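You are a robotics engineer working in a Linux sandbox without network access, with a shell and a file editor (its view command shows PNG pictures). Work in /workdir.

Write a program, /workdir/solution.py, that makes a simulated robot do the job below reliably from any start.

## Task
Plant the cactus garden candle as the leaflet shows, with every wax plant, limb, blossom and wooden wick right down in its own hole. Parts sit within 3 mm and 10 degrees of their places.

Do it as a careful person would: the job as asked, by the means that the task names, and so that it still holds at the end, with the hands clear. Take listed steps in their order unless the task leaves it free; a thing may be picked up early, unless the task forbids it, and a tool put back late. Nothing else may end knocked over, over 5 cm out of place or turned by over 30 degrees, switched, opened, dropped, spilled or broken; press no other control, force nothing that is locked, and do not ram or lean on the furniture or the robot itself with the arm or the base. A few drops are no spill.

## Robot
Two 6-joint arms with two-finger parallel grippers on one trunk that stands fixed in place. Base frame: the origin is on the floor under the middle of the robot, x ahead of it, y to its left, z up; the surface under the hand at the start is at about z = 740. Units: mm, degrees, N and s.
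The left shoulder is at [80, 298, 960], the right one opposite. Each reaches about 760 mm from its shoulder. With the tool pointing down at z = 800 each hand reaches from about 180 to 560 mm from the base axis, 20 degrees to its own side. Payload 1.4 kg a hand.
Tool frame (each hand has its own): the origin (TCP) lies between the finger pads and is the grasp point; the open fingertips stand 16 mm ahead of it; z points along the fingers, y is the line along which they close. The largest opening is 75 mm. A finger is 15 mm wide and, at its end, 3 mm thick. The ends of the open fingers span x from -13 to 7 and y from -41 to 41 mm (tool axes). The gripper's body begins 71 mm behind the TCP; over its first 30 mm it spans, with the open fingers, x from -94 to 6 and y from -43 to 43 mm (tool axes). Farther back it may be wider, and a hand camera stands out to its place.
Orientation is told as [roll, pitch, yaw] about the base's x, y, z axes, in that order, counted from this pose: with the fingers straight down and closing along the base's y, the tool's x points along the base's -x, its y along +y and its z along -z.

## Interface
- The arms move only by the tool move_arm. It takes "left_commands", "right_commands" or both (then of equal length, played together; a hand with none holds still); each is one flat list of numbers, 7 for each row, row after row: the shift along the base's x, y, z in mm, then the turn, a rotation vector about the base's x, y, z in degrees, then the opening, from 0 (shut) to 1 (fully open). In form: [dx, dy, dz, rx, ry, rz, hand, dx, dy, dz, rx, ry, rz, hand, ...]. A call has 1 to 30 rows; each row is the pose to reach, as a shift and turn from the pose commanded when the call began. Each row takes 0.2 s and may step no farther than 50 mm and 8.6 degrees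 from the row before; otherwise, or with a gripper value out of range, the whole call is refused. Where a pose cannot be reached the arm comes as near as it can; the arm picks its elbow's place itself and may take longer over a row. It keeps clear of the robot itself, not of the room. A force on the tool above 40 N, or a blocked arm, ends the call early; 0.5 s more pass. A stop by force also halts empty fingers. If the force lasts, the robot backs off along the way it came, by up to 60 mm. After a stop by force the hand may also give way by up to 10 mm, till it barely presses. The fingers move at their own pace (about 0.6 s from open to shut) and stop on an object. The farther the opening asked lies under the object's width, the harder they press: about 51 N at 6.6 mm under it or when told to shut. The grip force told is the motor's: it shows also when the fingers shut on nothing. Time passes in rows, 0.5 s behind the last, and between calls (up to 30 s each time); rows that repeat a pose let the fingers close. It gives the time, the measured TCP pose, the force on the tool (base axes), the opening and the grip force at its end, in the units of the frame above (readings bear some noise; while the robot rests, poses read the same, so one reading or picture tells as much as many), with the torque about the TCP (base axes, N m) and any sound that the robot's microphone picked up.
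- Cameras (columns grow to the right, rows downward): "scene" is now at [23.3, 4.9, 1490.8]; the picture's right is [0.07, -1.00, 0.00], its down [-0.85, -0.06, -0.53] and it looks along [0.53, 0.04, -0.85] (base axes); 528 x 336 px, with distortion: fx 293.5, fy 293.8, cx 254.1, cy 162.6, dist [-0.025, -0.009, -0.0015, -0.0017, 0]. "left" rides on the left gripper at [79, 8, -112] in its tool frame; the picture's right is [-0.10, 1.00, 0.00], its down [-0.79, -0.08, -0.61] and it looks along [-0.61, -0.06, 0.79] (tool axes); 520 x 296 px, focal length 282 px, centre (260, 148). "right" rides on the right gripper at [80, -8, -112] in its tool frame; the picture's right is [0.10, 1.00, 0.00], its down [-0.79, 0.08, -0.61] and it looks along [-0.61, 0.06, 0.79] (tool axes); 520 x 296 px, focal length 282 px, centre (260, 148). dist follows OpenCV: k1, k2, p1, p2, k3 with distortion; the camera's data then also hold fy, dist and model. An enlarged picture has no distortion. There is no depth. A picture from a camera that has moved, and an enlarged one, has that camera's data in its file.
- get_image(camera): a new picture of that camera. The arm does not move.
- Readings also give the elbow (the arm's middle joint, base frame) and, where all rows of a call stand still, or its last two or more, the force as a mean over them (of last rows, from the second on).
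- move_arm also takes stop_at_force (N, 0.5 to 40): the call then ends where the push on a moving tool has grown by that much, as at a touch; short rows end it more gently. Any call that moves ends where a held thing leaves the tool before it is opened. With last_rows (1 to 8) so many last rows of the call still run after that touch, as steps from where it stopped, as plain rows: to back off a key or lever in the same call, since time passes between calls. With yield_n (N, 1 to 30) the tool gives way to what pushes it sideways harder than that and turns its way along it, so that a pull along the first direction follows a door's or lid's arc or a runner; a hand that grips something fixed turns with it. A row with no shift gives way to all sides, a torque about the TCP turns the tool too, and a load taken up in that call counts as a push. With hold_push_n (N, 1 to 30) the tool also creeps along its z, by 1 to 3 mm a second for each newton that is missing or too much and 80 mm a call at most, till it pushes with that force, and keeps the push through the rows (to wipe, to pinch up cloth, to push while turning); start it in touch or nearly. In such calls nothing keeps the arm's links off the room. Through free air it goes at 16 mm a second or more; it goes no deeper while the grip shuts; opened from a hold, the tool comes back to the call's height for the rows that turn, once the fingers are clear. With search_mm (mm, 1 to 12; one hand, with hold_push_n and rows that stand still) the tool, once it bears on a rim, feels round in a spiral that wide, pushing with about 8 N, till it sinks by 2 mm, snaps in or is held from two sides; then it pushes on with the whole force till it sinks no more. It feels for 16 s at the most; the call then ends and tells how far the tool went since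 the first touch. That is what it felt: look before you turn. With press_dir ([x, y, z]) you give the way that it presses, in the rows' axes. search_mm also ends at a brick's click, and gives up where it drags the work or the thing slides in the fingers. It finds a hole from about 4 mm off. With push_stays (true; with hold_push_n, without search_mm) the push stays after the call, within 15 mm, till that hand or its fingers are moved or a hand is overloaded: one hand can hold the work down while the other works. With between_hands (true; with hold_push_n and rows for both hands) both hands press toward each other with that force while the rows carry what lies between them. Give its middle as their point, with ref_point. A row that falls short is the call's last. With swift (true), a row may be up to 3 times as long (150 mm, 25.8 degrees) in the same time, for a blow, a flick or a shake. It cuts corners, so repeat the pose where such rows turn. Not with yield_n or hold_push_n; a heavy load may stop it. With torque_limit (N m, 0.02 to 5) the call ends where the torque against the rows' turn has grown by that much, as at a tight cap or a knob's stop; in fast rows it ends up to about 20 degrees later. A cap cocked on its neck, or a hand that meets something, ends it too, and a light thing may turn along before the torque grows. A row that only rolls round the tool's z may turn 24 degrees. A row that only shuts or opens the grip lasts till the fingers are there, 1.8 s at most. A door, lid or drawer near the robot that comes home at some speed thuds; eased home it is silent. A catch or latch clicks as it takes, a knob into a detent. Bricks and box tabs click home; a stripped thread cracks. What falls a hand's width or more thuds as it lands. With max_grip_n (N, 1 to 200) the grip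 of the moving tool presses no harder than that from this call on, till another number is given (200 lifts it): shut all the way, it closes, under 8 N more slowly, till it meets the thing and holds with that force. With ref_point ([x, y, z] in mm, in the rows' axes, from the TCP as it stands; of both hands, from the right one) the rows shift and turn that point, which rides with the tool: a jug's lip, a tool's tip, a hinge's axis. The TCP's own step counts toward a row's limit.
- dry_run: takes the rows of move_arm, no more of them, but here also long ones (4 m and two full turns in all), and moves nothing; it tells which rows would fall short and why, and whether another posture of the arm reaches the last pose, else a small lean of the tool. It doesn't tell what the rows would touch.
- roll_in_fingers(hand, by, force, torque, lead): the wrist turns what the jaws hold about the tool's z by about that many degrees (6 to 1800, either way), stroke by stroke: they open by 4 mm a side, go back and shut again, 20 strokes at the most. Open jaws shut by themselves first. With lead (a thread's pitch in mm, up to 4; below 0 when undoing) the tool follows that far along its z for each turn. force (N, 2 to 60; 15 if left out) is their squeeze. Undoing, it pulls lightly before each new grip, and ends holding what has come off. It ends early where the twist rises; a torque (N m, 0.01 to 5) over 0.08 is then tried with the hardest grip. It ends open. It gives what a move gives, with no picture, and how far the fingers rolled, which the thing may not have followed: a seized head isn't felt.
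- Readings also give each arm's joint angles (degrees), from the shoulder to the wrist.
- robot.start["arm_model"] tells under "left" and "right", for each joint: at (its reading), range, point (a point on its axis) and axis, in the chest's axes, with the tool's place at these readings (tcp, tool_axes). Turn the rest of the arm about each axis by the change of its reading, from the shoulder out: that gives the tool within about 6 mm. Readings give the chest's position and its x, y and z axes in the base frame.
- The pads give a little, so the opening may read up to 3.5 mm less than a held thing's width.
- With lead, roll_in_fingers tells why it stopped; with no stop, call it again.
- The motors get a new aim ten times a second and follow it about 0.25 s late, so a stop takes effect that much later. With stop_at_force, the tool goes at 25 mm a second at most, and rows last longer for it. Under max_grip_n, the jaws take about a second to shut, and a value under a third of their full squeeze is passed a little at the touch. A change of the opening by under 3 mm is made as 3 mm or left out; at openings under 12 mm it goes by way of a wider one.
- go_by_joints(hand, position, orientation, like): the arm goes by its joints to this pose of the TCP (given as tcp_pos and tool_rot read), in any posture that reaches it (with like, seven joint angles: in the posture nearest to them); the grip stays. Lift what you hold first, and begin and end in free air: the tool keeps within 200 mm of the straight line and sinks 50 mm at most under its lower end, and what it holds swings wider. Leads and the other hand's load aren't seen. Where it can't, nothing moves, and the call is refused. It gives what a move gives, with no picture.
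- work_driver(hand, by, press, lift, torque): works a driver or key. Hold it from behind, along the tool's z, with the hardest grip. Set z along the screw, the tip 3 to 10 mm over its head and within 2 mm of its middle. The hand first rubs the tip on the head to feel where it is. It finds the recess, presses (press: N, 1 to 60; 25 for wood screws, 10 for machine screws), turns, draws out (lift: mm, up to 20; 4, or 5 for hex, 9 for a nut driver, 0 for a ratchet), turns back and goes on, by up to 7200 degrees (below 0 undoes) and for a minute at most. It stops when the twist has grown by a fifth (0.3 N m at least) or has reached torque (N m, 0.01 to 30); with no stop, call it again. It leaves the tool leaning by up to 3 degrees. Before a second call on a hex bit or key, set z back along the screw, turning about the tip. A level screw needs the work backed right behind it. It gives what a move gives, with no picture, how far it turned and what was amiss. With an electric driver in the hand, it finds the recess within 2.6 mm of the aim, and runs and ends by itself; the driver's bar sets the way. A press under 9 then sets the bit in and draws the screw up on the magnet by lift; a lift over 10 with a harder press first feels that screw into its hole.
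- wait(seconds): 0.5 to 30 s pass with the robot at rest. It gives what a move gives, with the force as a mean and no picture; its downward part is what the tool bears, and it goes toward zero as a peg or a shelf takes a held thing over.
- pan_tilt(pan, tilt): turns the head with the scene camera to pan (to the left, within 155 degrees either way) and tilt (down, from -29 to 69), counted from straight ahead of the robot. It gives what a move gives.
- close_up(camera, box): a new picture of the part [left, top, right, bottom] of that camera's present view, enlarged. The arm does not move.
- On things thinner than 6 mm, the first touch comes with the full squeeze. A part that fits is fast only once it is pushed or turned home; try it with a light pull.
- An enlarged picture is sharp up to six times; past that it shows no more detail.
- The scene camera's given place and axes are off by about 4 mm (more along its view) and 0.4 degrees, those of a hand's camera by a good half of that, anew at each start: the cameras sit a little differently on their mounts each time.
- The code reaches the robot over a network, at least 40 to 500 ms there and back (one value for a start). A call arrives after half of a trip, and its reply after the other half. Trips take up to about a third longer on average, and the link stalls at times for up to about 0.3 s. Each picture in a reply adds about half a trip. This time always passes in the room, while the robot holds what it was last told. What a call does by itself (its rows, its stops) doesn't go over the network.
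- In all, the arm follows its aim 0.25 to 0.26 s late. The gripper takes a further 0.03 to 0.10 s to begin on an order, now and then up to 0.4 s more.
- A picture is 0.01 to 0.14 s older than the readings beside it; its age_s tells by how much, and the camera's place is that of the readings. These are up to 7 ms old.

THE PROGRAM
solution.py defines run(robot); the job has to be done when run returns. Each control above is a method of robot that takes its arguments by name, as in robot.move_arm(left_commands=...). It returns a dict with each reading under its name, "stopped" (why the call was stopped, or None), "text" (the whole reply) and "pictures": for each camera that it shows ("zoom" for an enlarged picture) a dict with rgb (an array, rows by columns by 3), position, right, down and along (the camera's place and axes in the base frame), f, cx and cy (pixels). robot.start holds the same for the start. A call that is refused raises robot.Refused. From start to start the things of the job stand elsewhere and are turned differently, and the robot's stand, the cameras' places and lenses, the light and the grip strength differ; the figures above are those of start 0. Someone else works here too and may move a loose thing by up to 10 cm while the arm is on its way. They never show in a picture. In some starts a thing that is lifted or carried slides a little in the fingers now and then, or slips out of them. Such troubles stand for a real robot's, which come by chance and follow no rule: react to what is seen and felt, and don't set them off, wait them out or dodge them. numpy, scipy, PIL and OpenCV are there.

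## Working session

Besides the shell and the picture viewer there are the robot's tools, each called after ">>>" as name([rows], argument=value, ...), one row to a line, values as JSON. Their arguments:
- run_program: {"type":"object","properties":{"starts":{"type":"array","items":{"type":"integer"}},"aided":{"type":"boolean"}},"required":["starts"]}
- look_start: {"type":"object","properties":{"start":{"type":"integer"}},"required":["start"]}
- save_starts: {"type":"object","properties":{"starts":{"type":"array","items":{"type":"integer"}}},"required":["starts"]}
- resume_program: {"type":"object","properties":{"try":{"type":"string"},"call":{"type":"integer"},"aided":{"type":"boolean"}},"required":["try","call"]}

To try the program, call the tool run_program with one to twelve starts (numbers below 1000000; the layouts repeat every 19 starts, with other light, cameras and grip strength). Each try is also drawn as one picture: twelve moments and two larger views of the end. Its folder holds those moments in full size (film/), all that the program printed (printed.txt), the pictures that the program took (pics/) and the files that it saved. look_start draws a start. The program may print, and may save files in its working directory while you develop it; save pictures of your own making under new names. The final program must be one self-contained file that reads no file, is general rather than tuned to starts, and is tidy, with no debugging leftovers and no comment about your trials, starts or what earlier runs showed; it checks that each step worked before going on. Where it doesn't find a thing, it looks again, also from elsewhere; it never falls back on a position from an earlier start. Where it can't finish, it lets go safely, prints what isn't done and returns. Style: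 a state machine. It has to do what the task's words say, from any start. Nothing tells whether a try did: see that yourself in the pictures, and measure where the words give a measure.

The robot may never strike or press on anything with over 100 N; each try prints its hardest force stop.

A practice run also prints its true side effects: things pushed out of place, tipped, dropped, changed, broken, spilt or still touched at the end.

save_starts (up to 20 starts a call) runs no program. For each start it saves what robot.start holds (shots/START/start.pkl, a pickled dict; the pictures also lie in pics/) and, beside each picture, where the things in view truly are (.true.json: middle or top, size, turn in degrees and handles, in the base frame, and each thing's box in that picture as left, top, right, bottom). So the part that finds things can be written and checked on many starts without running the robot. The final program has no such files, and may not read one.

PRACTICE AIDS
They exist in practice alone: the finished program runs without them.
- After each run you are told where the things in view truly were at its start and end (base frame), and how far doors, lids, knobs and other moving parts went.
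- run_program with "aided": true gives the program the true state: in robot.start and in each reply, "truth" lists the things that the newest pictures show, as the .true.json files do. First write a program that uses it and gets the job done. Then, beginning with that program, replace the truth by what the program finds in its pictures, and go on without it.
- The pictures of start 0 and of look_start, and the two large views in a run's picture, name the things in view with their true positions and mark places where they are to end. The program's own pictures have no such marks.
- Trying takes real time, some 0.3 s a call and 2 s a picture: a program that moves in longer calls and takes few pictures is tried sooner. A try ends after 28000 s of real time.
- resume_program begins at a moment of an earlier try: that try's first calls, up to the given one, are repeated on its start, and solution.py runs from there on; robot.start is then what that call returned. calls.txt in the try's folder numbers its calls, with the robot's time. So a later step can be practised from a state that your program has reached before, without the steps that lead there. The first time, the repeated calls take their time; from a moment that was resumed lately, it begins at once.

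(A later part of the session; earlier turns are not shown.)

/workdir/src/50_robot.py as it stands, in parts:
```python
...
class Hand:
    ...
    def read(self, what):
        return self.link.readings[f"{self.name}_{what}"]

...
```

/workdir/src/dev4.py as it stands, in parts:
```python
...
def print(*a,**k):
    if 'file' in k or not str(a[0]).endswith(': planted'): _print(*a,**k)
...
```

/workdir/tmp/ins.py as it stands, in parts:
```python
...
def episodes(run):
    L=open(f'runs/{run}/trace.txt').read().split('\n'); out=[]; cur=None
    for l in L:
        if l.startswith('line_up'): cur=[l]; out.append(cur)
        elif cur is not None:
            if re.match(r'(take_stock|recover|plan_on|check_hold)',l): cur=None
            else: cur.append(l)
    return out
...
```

View /workdir/tmp/o.png

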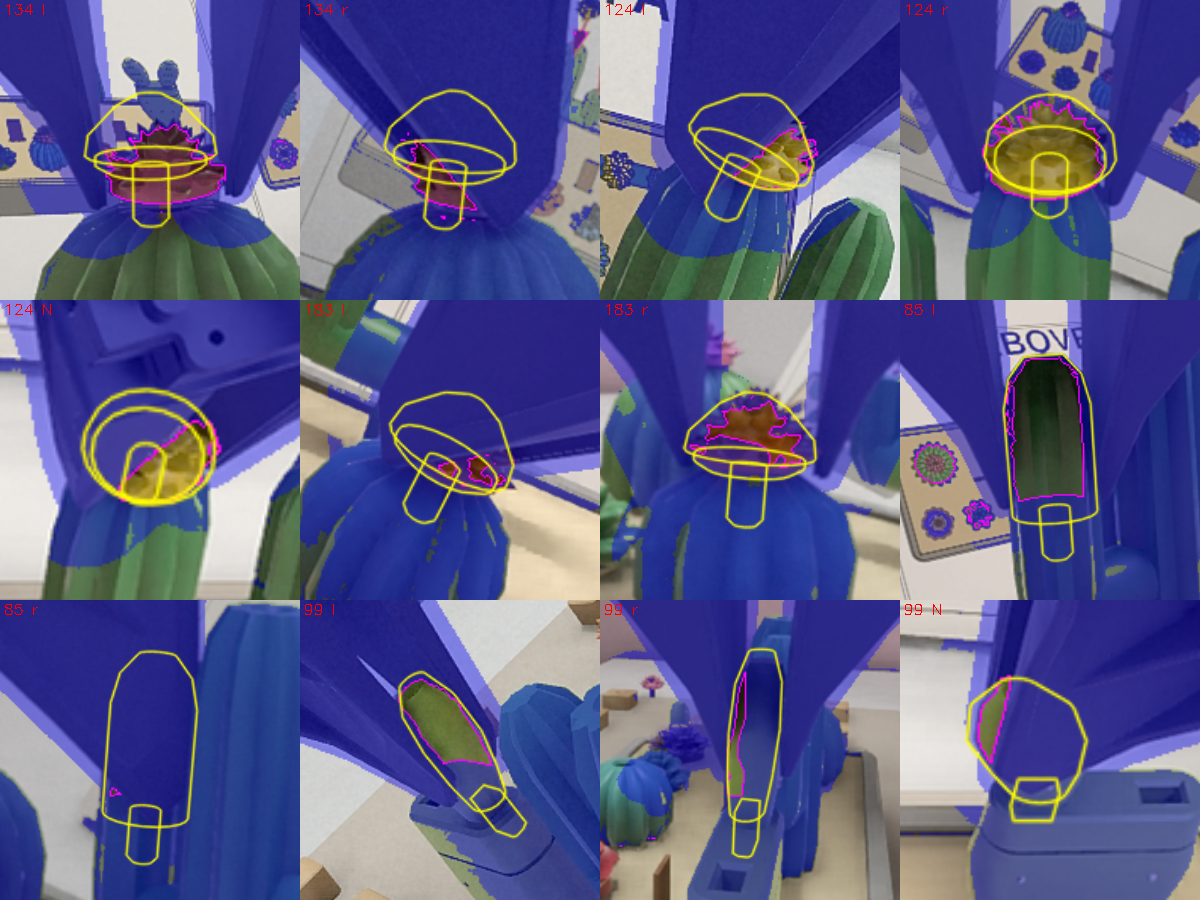

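```bash
cd /workdir && cat > tmp/st.py <<'EOF'
import sys,re,glob,collections,numpy as np
exec(open('tmp/ins.py').read().split("if __name__")[0])
S=collections.defaultdict(list)
for run in sorted(sum([glob.glob('runs/'+a+'*') for a in sys.argv[1:]],[])):
    for e in episodes(run[5:]):
        t='\n'.join(e); names=re.findall(r'refit#\d+ (.*?) (?:True|False)',t)
        P=[(float(f),np.array(p.split(),float)) for f,p in re.findall(r'press (\S+) \S+ part at \[(.*?)\]',t)]
        P=[p for f,p in P if f!=0.5]
        if not P: continue
        n=names[-1]; n='white' if 'white' in n else 'rosette' if 'ros' in n else n.split(' ',1)[1]
        ok=abs(P[-1][2])<2.5 and np.linalg.norm(P[-1][:2])<5
        S[n].append((len(P) if ok else 0,P[-1][:2],len(re.findall('creep',t))))
for n,v in S.items():
    c=collections.Counter(k for k,_,_ in v); off=np.array([o for k,o,_ in v if k])
    print('%-13s n=%2d'%(n,len(v)),'presses',[c[k] for k in (1,2,3,4,5,6)],'fail',c[0],'off mean',off.mean(0).round(1),'sd',off.std(0).round(1),'creeps %.1f'%np.mean([k for _,_,k in v]))
EOF
python3 tmp/st.py 031; python3 tmp/ins.py 031 'ros|barrel|trunk|wick'
```

```text
large barrel  n=11 presses [10, 0, 0, 0, 0, 0] fail 1 off mean [0.2 0.2] sd [0.6 0.8] creeps 3.3
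trunk         n=10 presses [9, 0, 0, 0, 0, 0] fail 1 off mean [-0.   0.1] sd [0.8 0.5] creeps 2.9
large pad     n= 8 presses [1, 6, 0, 0, 0, 0] fail 1 off mean [0.6 0. ] sd [1.  0.8] creeps 3.0
wick          n=18 presses [2, 9, 1, 0, 0, 0] fail 6 off mean [0.2 0.4] sd [0.6 1. ] creeps 3.3
small barrel  n= 8 presses [7, 1, 0, 0, 0, 0] fail 0 off mean [0.1 0.2] sd [0.7 0.3] creeps 2.9
rosette       n=39 presses [26, 7, 2, 3, 0, 0] fail 1 off mean [0.1 0. ] sd [0.6 0.8] creeps 3.0
white         n=14 presses [7, 1, 2, 0, 0, 0] fail 4 off mean [-0.3  0.1] sd [0.5 1.2] creeps 3.1
arm           n=24 presses [18, 4, 0, 0, 0, 0] fail 2 off mean [0.7 0.4] sd [0.6 1.4] creeps 2.7
small pad     n=32 presses [16, 7, 3, 0, 0, 0] fail 6 off mean [0.6 0.1] sd [1.  1.2] creeps 2.7
blossom       n=29 presses [24, 5, 0, 0, 0, 0] fail 0 off mean [0.4 0.3] sd [0.7 1.3] creeps 3.0
22 wick @513 L53 #25 a.43 [-1.,-0.,0.5][0,-0,4] lrl p0.8,0.9,10.1 !!
22 green @825 L49 #54 a.25 [-1.8,0.9,0.2][-1,-1,-2] lrr p0.7,-0.6,0.1 p1.2,-0.3,0.3 #55X a.03 [-1.7,0.8,-0.3][2,5,-0] Lr #56X a.01 [-2.,0.3,0.1][1,4,0] Lr !!
22 green @850 L46 #58 a.33 [-0.9,1.,-0.2][-0,-0,-0] lrr p-0.5,-0.7,0.2 p-0.,-0.3,0.6 #59X a.04 [-0.2,0.3,0.,][2,3,-0] Lr #60X a.03 [-0.1,0.4,-0.,][2,3,-0] Lr !!
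22 green @876 L50 #62 a.32 [-0.1,-0.1,-0.7][1,-3,1] lrr p0.3,0.3,1.1 p0.6,0.5,0.7 #63X a.03 [-1.5,-0.2,-0.2][1,4,-0] Lr #64X a.02 [-1.9,-0.2,-0.,][1,4,-0,] Lr !!
24 trunk @289 L28 #7 a.41 [0.2,0.9,0.9][0,0,0] lrSr p1.9,-1.5,7.9 p3.8,-1.1,8.2 p4.8,-1.4,6.8 p6.1,-2.5,7.3 p0.1,-0.3,3.5 #8 a.37 [0.3,-0.1,0.1][0,0,1] lrS !!
29 wick @503 L36 #28 a.48 [-1.,0.6,0.7][0,0,3] lrsl p2.,-0.2,9.9 p4.6,-0.2,8.7 p9.6,-0.8,7.4 p10.3,1.6,4.4 p6.5,-0.8,6.7 #29 a.40 [-7.4,0.8,3.3][1,20,0] lrS !!
29 wick @533 L62 #31 a.38 [-0.4,-0.8,2.6][0,0,3] lRl p7.3,-0.4,9.8 p7.5,0.,9.3 p5.9,0.7,7.7 p-5.6,-1.3,-6.7 p-3.7,-0.2,-4.2 #32 a.32 [-8.5,1.2,3.6][1,22,-3] lR !!
29 white @1035 L17 #71 a.21 [0.1,2.5,-4.1][4,-2,-0] lrl p0.,1.7,1.5 p-0.3,1.3,2.1 #72 a.43 [-0.7,-0.9,1.8][0,-0,0,] r !!
29 white @1060 L21 #74 a.28 [-0.5,1.,-1.2][-0,-0,1] lRlS p0.,-0.,2.4 p0.5,-1.6,2.4 p-0.1,-1.4,0.8 p-0.3,0.7,2.5 #75 a.28 [0.6,-0.5,1.9][-0,0,-0,] lrS !!
29 white @1093 L22 #77 a.25 [-1.,-0.2,-2.8][-1,0,-1] lRSl p-0.3,-0.8,2.4 p-0.4,-1.,1., p-0.5,-0.3,2., #78 a.26 [0.6,-0.7,2.1][-0,-0,-0,] lr !!
29 white @1158 L37 #81 a.06 [-1.,-1.3,5.2][0,-0,-0] lrl p4.3,2.7,13.2 p5.7,3.,11.7 p5.7,2.9,10.5 p5.3,3.9,9.4 p2.,3.2,12.2 #82 a.16 [-0.8,-1.6,0.1][0,-0,-0,] lR !!
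29 white @1185 L36 #84 a.19 [2.1,2.9,-3.,][7,0,-5,] lrSl p1.9,0.1,6.3 p4.,0.2,5.2 p4.6,0.3,4.2 p4.9,3.1,2.5 p5.8,0.9,4.6 #85 a.15 [0.1,0.2,1.9][0,0,-0,] lr !!
29 white @1212 L37 #87 a.15 [-1.6,-0.7,1.8][0,-0,0,] lrl p4.4,1.6,6.6 p4.7,1.8,6.2 p5.8,1.9,4.2 p6.2,2.1,3.8 p6.2,1.2,6.1 #88 a.10 [0.2,-0.3,0.6][0,0,0] lr !!
29 white @1300 L45 #92X a.06 [1.,0.3,-0.5][-0,-4,0] Lrr !!
29 white @1320 L45 #94 a.18 [1.1,5.1,-1.2][4,-5,-0] lrr p1.4,-2.2,5.9 p2.2,-2.4,6.1 p-0.3,-4.,5., p-0.,-4.1,4.3 p-0.2,-2.1,6.1 #95 a.21 [-0.,0.5,7.4][0,0,-0,] Lr !!
34 barrel @295 L40 #4 a.43 [1.4,-0.9,-0.3][-7,-0,-2] lrl p3.2,1.6,7., p5.5,0.2,6.9 p6.4,1.9,6.5 p7.2,2.2,4.6 p6.3,1.9,5.9 #5 a.37 [-1.5,0.7,1.9][-5,3,1] lr !!
```

```bash
cd /workdir && ls && wc -l src/*.py && cat build.sh && cat src/00_head.py src/10_kin.py src/20_board.py
```

```text
build.sh
mont.py
old
pics
runs
shots
show.py
solution.py
src
start0
tmp
    12 src/00_head.py
   128 src/10_kin.py
    21 src/20_board.py
   107 src/25_shapes.py
    36 src/26_gripper.py
   142 src/28_terrain.py
   229 src/30_view.py
   393 src/35_fit.py
   384 src/50_robot.py
   337 src/60_room.py
    92 src/65_grasps.py
   226 src/70_plan.py
    41 src/75_goals.py
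   264 src/80_job.py
    45 src/dev1.py
    33 src/dev2.py
    51 src/dev3.py
   111 src/dev4.py
     5 src/head.py
   119 src/kin.py
  2776 total
cd /workdir; cat src/[0-9]*.py "$@" > solution.py
from dataclasses import dataclass
from functools import cache, cached_property

import cv2
import numpy as np
from scipy import ndimage
from scipy.sparse.csgraph import dijkstra
from scipy.spatial import ConvexHull, cKDTree
from scipy.spatial.distance import cdist
from scipy.spatial.transform import Rotation


# ---------------------------------------------------------------- geometry
UP = np.array([0.0, 0, 1])
CROSS = np.vstack([np.eye(3), -np.eye(3)])


def rotation(v):
    return cv2.Rodrigues(np.asarray(v, float))[0]


def rotvec(R):
    return Rotation.from_matrix(R).as_rotvec()


def axis_turn(axis, degrees):
    """Rotation matrices about axis 0, 1 or 2, one for each of the angles."""
    a = np.radians(np.asarray(degrees, float))
    R = np.zeros(a.shape + (3, 3))
    i, j = (axis + 1) % 3, (axis + 2) % 3
    R[..., axis, axis] = 1
    R[..., i, i] = R[..., j, j] = np.cos(a)
    R[..., j, i] = np.sin(a)
    R[..., i, j] = -np.sin(a)
    return R


def frame(R=np.eye(3), p=(0, 0, 0)):
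    R, p = np.asarray(R, float), np.asarray(p, float)
    T = np.zeros(np.broadcast_shapes(R.shape[:-2], p.shape[:-1]) + (4, 4))
    T[..., :3, :3], T[..., :3, 3], T[..., 3, 3] = R, p, 1
    return T


def inverse(T):
    Rt = np.swapaxes(T[..., :3, :3], -1, -2)
    return frame(Rt, -(Rt @ T[..., :3, 3:])[..., 0])


def apply(T, X):
    X = np.asarray(X, float)
    if X.ndim == 1:
        return T[..., :3, :3] @ X + T[..., :3, 3]
    return X @ np.swapaxes(T[..., :3, :3], -1, -2) + T[..., None, :3, 3]


def shifted(T, d):
    T = T.copy()
    T[..., :3, 3] += d
    return T


def twist(x):
    """Frames of small shifts x[..., :3] in mm and turns x[..., 3:] in degrees."""
    if x.ndim == 1:
        return frame(rotation(np.radians(x[3:])), x[:3])
    return frame(Rotation.from_rotvec(x[:, 3:], degrees=True).as_matrix(), x[:, :3])


def unit(v):
    return v / np.linalg.norm(v, axis=-1, keepdims=True)


def apart(A, B):
    """Distance in mm and angle in degrees between two frames."""
    return (np.linalg.norm(A[:3, 3] - B[:3, 3]),
            np.degrees(np.linalg.norm(rotvec(A[:3, :3].T @ B[:3, :3]))))


def blend(A, B, t):
    R = rotation(t * rotvec(B[:3, :3] @ A[:3, :3].T)) @ A[:3, :3]
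    return frame(R, A[:3, 3] + t * (B[:3, 3] - A[:3, 3]))


def tool_turn(heading, lean, roll=0.0):
    """Tool axes with the fingers leaning from straight down toward a heading."""
    return axis_turn(2, heading) @ axis_turn(1, -np.asarray(lean, float)) @ DOWN @ axis_turn(2, roll)


# -------------------------------------------------------------- kinematics
DOWN = np.diag([-1.0, 1.0, -1.0])
SIDE = {"left": 1, "right": -1}
OTHER = {"left": "right", "right": "left"}
UPPER_ARM, FOREARM, FOREARM_BEND, WRIST_LINK = 264.0, 252.24, 13.76, 74.0
WRIST_TO_TCP = np.array([44.03, 0.0, 166.3])
FLANGE = np.array([[0.0, 0, 1], [0, 1, 0], [-1, 0, 0]])
LOW = np.array([-120.0, -88, 17, -88, -88, -118])
HIGH = np.array([120.0, 118, 175, 88, 88, 118])


def links(hand, q):
    """Frames of the upper arm, forearm, wrist and tool for joints (heading, shoulder, elbow, pitch, yaw, roll)."""
    q = np.asarray(q, float)
    Rz = axis_turn(2, q[..., 0])
    fore = q[..., 1] + q[..., 2] - 90
    Ru, Rf, Rw = (Rz @ axis_turn(1, angle) for angle in (q[..., 1], fore - FOREARM_BEND, fore + q[..., 3]))
    shoulder = np.array([60.0, 300.0 * SIDE[hand], 960.0]) + 20 * Rz[..., 0]
    elbow = shoulder + UPPER_ARM * Ru[..., 2]
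    wrist = elbow + FOREARM * Rf[..., 0]
    R = Rw @ axis_turn(2, q[..., 4]) @ axis_turn(0, q[..., 5]) @ FLANGE
    tcp = wrist + WRIST_LINK * Rw[..., 0] + R @ WRIST_TO_TCP
    return frame(Ru, shoulder), frame(Rf, elbow), frame(Rw, wrist), frame(R, tcp)


def forward(hand, q):
    return links(hand, q)[-1]


def backward(hand, T):
    """Joints for tool frames, and the degrees that they keep from their ends and from full stretch."""
    R = T[..., :3, :3]
    c = T[..., :3, 3] - R @ WRIST_TO_TCP - np.array([60.0, 300.0 * SIDE[hand], 960.0])
    heading = np.degrees(np.arctan2(c[..., 1], c[..., 0]))
    M = axis_turn(2, -heading) @ R @ FLANGE.T
    yaw = np.degrees(np.arcsin(np.clip(M[..., 1, 0], -1, 1)))
    pitch = np.arctan2(-M[..., 2, 0], M[..., 0, 0])
    roll = np.degrees(np.arctan2(-M[..., 1, 2], M[..., 1, 1]))
    r = np.hypot(c[..., 0], c[..., 1]) - 20 - WRIST_LINK * np.cos(pitch)
    z = c[..., 2] + WRIST_LINK * np.sin(pitch)
    cos = (r * r + z * z - UPPER_ARM ** 2 - FOREARM ** 2) / (2 * UPPER_ARM * FOREARM)
    bend = np.arccos(np.clip(cos, -1, 1))
    shoulder = np.degrees(np.arctan2(r, z) - np.arctan2(FOREARM * np.sin(bend), UPPER_ARM + FOREARM * np.cos(bend)))
    elbow = np.degrees(bend) + FOREARM_BEND
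    q = np.stack([heading, shoulder, elbow, np.degrees(pitch) - shoulder - elbow + 90, yaw, roll], -1)
    return q, np.minimum(np.minimum(q - LOW, HIGH - q).min(-1), 200 * (1 - cos))


def read_pose(reply, hand):
    R = Rotation.from_euler("xyz", reply[hand + "_tool_rot"], degrees=True).as_matrix()
    return frame(R @ DOWN, reply[hand + "_tcp_pos"])


# --------------------------------------------------------------- the board
# Places are told in the board's frame: x and y from the middle of the trough,
# x toward the leaflet, and z from the floor.
TABLE, BOARD, STAND_TOP, WAX, RIM = 740.0, 749.0, 763.0, 783.0, 785.0
CHAMFER = 0.8
ROUND, WIDE_SLOT, SHORT_SLOT, THIN_SLOT = (5.6, 5.6), (5.0, 12.0), (4.0, 8.0), (2.6, 12.6)
TROUGH_HOLES = {
    "large barrel": (26, 98, ROUND), "trunk": (30, 5, WIDE_SLOT), "large pad": (30, -94, WIDE_SLOT),
    "left wick": (2, 55, THIN_SLOT), "right wick": (2, -48, THIN_SLOT),
    "purple rosette": (-34, 112, ROUND), "green rosette": (-34, 68, ROUND), "small barrel": (-32, 20, ROUND),
    "red rosette": (-34, -28, ROUND), "blue rosette": (-34, -71, ROUND), "white rosette": (-34, -114, ROUND)}
STANDS = np.array([(x, side * y, STAND_TOP) for x in (40, -55, -150) for y in (200, 275, 350) for side in (1, -1)])
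SLOTTED_STANDS = {(40, 275): (WIDE_SLOT, 0), (40, -200): (WIDE_SLOT, 0), (-55, 200): (SHORT_SLOT, -90),
                  (-55, 275): (SHORT_SLOT, -90), (-150, -275): (THIN_SLOT, -90), (-150, -350): (THIN_SLOT, -90)}
ROUND_STANDS = np.array([stand for stand in STANDS if tuple(stand[:2]) not in SLOTTED_STANDS])
MARKS = np.vstack([[(x, y, WAX) for x, y, _ in TROUGH_HOLES.values()], ROUND_STANDS])
MARK_SIZES = np.array([size for _, _, size in TROUGH_HOLES.values()] + [ROUND] * len(ROUND_STANDS))
HOLES = ([((x, y, WAX), size, -90) for x, y, size in TROUGH_HOLES.values()]
         + [(stand, *SLOTTED_STANDS.get(tuple(stand[:2]), (ROUND, 0))) for stand in STANDS])
```

```bash
cd /workdir && cat src/80_job.py
```

```text
GRIP_FORCE = 20.0
ATTEMPTS, PATIENCE = 9, 60


def peg_length(part):
    return -SOLIDS[part.kind][0].corners[:, 2].min()


class Job:
    """The state machine. Each state is a method that gives the next one.

    A part goes pick, check_hold, plan_on, (hand_over,) line_up, insert, release; set_down ends a hold that
    leads nowhere. take_stock and choose come between the parts, and recover follows on every Trouble.
    """

    def __init__(self, robot):
        self.room, self.goals = Room(robot), leaflet_goals()
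        self.goal, self.part, self.way, self.grasp = None, None, None, None
        self.ready, self.inspected = False, False
        self.plans, self.misses, self.troubles = 0, 0, 0

    def run(self):
        state = self.get_ready
        while state and self.troubles < PATIENCE + 4:
            try:
                state = state()
            except (Trouble, self.room.link.robot.Refused, ValueError, cv2.error) as trouble:
                print(f"{self.part or 'Getting ready'}: {trouble}")
                self.troubles += 1 if self.ready else PATIENCE // 4
                state = self.recover
        for goal in self.goals:
            if not goal.part:
                print(f"Not done: the {goal.name} is not planted.")

    # -- states
    def get_ready(self):
        for hand in self.room.hands:
            hand.grip(FULL_OPENING)
            hand.travel([PARKING[hand.name]])
        self.room.find_board()
        for hand in self.room.hands:
            self.room.calibrate(hand)
            self.room.go(hand, PARKING[hand.name])
        self.ready = True
        return self.take_stock

    def take_stock(self):
        self.room.park()
        self.room.audit()
        self.room.survey()
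        for goal in self.goals:
            if goal.part and not goal.holds(goal.part.pose, 6, 20):
                goal.part = None
            if not goal.part:
                goal.part = next((part for part in self.candidates(goal) if goal.holds(part.pose, 2, 7)), None)
        return self.choose

    def choose(self):
        waiting = [goal for goal in self.goals if not goal.part and goal.ready() and goal.failures < ATTEMPTS]
        if self.troubles >= PATIENCE or self.inspected and not waiting:
            return None
        if not waiting:
            return self.inspect
        self.goal = min(waiting, key=lambda goal: (goal.step, goal.failures // 3))
        for plan in (Planner.from_rest, Planner.rescue):
            ways = [(plan(self.planner(part)), part) for part in self.candidates(self.goal)]
            self.way, self.part = min(ways, key=lambda entry: entry[0].cost, default=(Way(), None))
            if self.way.hand:
                return self.pick
        self.goal.failures += 3
        for part in self.candidates(self.goal):
            part.doubtful = True
        return self.take_stock

    def pick(self):
        self.plans, self.misses, self.inspected = 0, 0, False
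        self.seize(self.way.hand, self.way.grasp, self.way.width)
        self.way.hand.withdraw(self.room.terrain())
        return self.check_hold

    def check_hold(self):
        hand = self.holder()
        if not any(self.refit_held(self.room.observe(self.part.points(), self.part, movers), shift, turn)
                   for movers, shift, turn in (([], 3, 7), ([hand.other], 5, 20))):
            raise Trouble("it is not seen in the fingers")
        return self.plan_on

    def plan_on(self):
        self.plans += 1
        self.way = self.planner(self.part).from_hand(self.holder(), self.grasp) if self.plans < 8 else Way()
        if not self.way.hand:
            self.goal.failures += 1
            return self.set_down
        return self.hand_over if self.way.target is None else self.line_up

    def hand_over(self):
        giver = self.holder()
        self.room.go(giver, self.way.meeting)
        self.seize(giver.other, self.way.next_grasp, self.way.next_width)
        self.let_go(giver)
        return self.check_hold

    def line_up(self):
        hand, planned = self.holder(), self.holder().hold
        self.room.go(hand, hand.solve(self.tool_over(LIFT))[0])
        hand.creep(self.tool_over(peg_length(self.part) + 9), 6 * UP, fresh=True)
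        views = []
        for _ in range(4):
            views += self.look_at_seat([hand.other], views)
            self.find_seat(views)
            if sum(view.hand is hand.other and view.slack < 1 for view in views) > 1:
                break
        if not self.refit_held(views, 3, 7, pegs=True):
            raise Trouble("it is not seen over its hole")
        if same_place(self.part.kind, hand.hold, planned, 6, 8):
            return self.insert
        hand.withdraw(self.room.terrain())
        return self.plan_on

    def insert(self):
        hand, seat = self.holder(), self.way.target
        for _ in range(3):
            if np.linalg.norm(hand.creep(self.tool_over(peg_length(self.part) + 4), 6 * UP)[:2]) < 0.9:
                break
        hand.creep_on(self.tool_over(0))
        for force, sway in ((1.5, 0), (2.5, 3), (4, 4.5), (5, 6)):
            hand.press(self.tool_over(0), seat[:3, 3], force, sway)
            if self.part.pose[2, 3] < seat[2, 3] + 1.5:
                break
        hand.press(self.tool_over(max(self.part.pose[2, 3] - seat[2, 3], 0)), seat[:3, 3], 0.5)
        seen = any(self.refit_held(self.look_at_seat(movers), 2, 5) for movers in ([], [hand.other]))
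        if not seen or self.part.pose[2, 3] > seat[2, 3] + 4 or not same_place(self.part.kind, self.part.pose, seat, 7, 15):
            raise Trouble("it has not gone into its hole")
        return self.release

    def release(self):
        self.let_go(self.holder())
        if not self.room.sits(self.part, self.way.target):
            raise Trouble("it is not seen to sit in its hole")
        if self.goal.holds(self.part.pose, 3, 10):
            self.goal.part = self.part
            print(f"{self.part}: planted")
        else:
            self.goal.failures += 0.5
        return self.take_stock

    def set_down(self):
        hand = self.holder()
        self.way = self.planner(self.part).laying(hand)
        self.room.go(hand, hand.solve(self.tool_over(LIFT))[0])
        hand.creep(self.tool_over(6), 6 * UP, fresh=True)
        hand.creep_on(self.tool_over(-1))
        self.let_go(hand)
        self.part.doubtful = True
        return self.take_stock

    def inspect(self):
        self.inspected = True
        self.room.observe(np.array([0, 0, WAX + 20]) + CROSS * [50, 110, 20], None, self.room.hands, 30)
        for goal in self.goals:
            if goal.part and not self.room.sits(goal.part, goal.part.pose):
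                goal.part, goal.failures = None, goal.failures + 1
        return self.take_stock

    def recover(self):
        if not self.ready:
            return self.get_ready if self.troubles < PATIENCE else None
        if self.goal:
            self.goal.failures += 1
        self.misses += 1
        self.room.link.call("wait", seconds=1.0)
        for hand in self.room.hands:
            if hand.part and (hand.other.part or hand.read("finger_gap") < hand.width / 2 - 1.5):
                hand.lose()
        for hand in sorted(self.room.hands, key=lambda hand: hand.part is not None):
            if hand.room(hand.joints()[None], self.room.terrain())[0] < 2:
                hand.withdraw(self.room.terrain()) if hand.part else self.let_go(hand)
        if not self.holder():
            return self.take_stock
        return self.check_hold if self.misses < 3 and self.troubles < PATIENCE else self.set_down

    # -- what the states share
    def holder(self):
        return next((hand for hand in self.room.hands if hand.part), None)

    def candidates(self, goal):
        return [part for part in self.room.lying() if str(part) == goal.name and all(other.part is not part for other in self.goals)]

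    def planner(self, part):
        return Planner(self.room, part, self.goal.poses(part.kind), int(self.goal.failures))

    def tool_over(self, height):
        return shifted(self.way.target, height * UP) @ inverse(self.holder().hold)

    def look_at_seat(self, movers, before=()):
        points = np.vstack([self.part.points(), apply(self.way.target, np.repeat(CROSS * [25, 25, 0], 4, axis=0))])
        peg = apply(self.part.pose, [(0, 0, -depth) for depth in (3, 5, 7, 9)])
        mouth = apply(self.way.target, 4 * CROSS[[0, 1, 3, 4]] + UP)
        return self.room.observe(points, self.part, movers, 18, np.vstack([peg, mouth]), before)

    def find_seat(self, views):
        """Mends the views by the hole, or the views and the seat by the part that it is on."""
        X = self.way.target[:3, 3]
        if not self.goal.carrier or not self.goal.holds(self.way.target, 3, 10):
            for view in views:
                if view.slack > 0.7:
                    miss = find_hole(view, PEGS[self.part.kind], self.way.target, self.part.body())
                    if miss is not None:
                        view.mend(miss, 0.4)
        else:
            carrier = self.goal.carrier.part
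            before = carrier.pose
            if not self.room.refit(carrier, views, 0.3, np.array([1, 1, 2]), about=frame(p=before[:3, 3])):
                raise Trouble(f"the {carrier} is not seen")
            self.way.target = shifted(self.way.target, apply(carrier.pose @ inverse(before), X) - X)

    def refit_held(self, views, shift, turn, pegs=False):
        hand = self.holder()
        about = frame(hand.tool()[:3, :3], apply(hand.tool(), [0, 0, 8]))
        slack = min([view.slack for view in views if view.hand is hand], default=2.0)
        return self.room.refit(self.part, views, np.array([shift, slack + 0.5, shift]), np.array([0.6, 1, 0.6]) * turn,
                               2 * shift, about, pegs)

    def seize(self, hand, grasp, width):
        """Closes a hand on the part, unless that is not seen where it was thought to be."""
        room, part, before = self.room, self.part, self.part.pose
        hand.grip(opened(width, TAKING))
        room.go(hand, hand.solve(backed(part.pose @ grasp, STANDOFF))[0])
        tool = part.pose @ grasp
        start = -10 * tool[:3, 2]
        hand.creep(backed(tool, STANDOFF - 10), start, fresh=True)
        views = room.observe(part.points(), part)
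        found = self.refit_held(views, 2, 5) if hand.other.part else room.refit(part, views, np.array([1.5, 1.5, 0.8]), 4)
        if not found or not same_place(part.kind, part.pose, before, 7, 12):
            hand.glide(start)
            part.doubtful = not hand.other.part
            raise Trouble("it is not seen before the fingers")
        tool = frame(tool[:3, :3], (part.pose @ grasp)[:3, 3])
        for _ in range(3):
            if np.linalg.norm(hand.creep(tool, start)) < 1.5:
                break
        hand.grip(0, max_grip_n=GRIP_FORCE)
        hand.width = width
        if not 0.6 * width - 2 < hand.read("finger_gap") < width + 5:
            self.let_go(hand)
            part.doubtful = not hand.other.part
            raise Trouble("the fingers have not closed on it")
        self.grasp = inverse(part.pose) @ tool
        hand.part, hand.hold = part, inverse(self.grasp)
        hand.carry()

    def let_go(self, hand):
        """Opens a hand as far as there is room, and draws it back along its fingers."""
        openings = np.maximum(opened(hand.width, np.array([LEAVING, 5.5, 8, 11, 15])), hand.opening)
        clear = hand.room(np.array([hand.joints()] * len(openings)), self.room.terrain(), 0, openings) > 0
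        hand.part = None
        hand.grip(openings[max(np.argmin(np.append(clear, False)) - 1, 0)])
        hand.glide(-STANDOFF * hand.tool()[:3, 2])


def run(robot):
    Job(robot).run()
```

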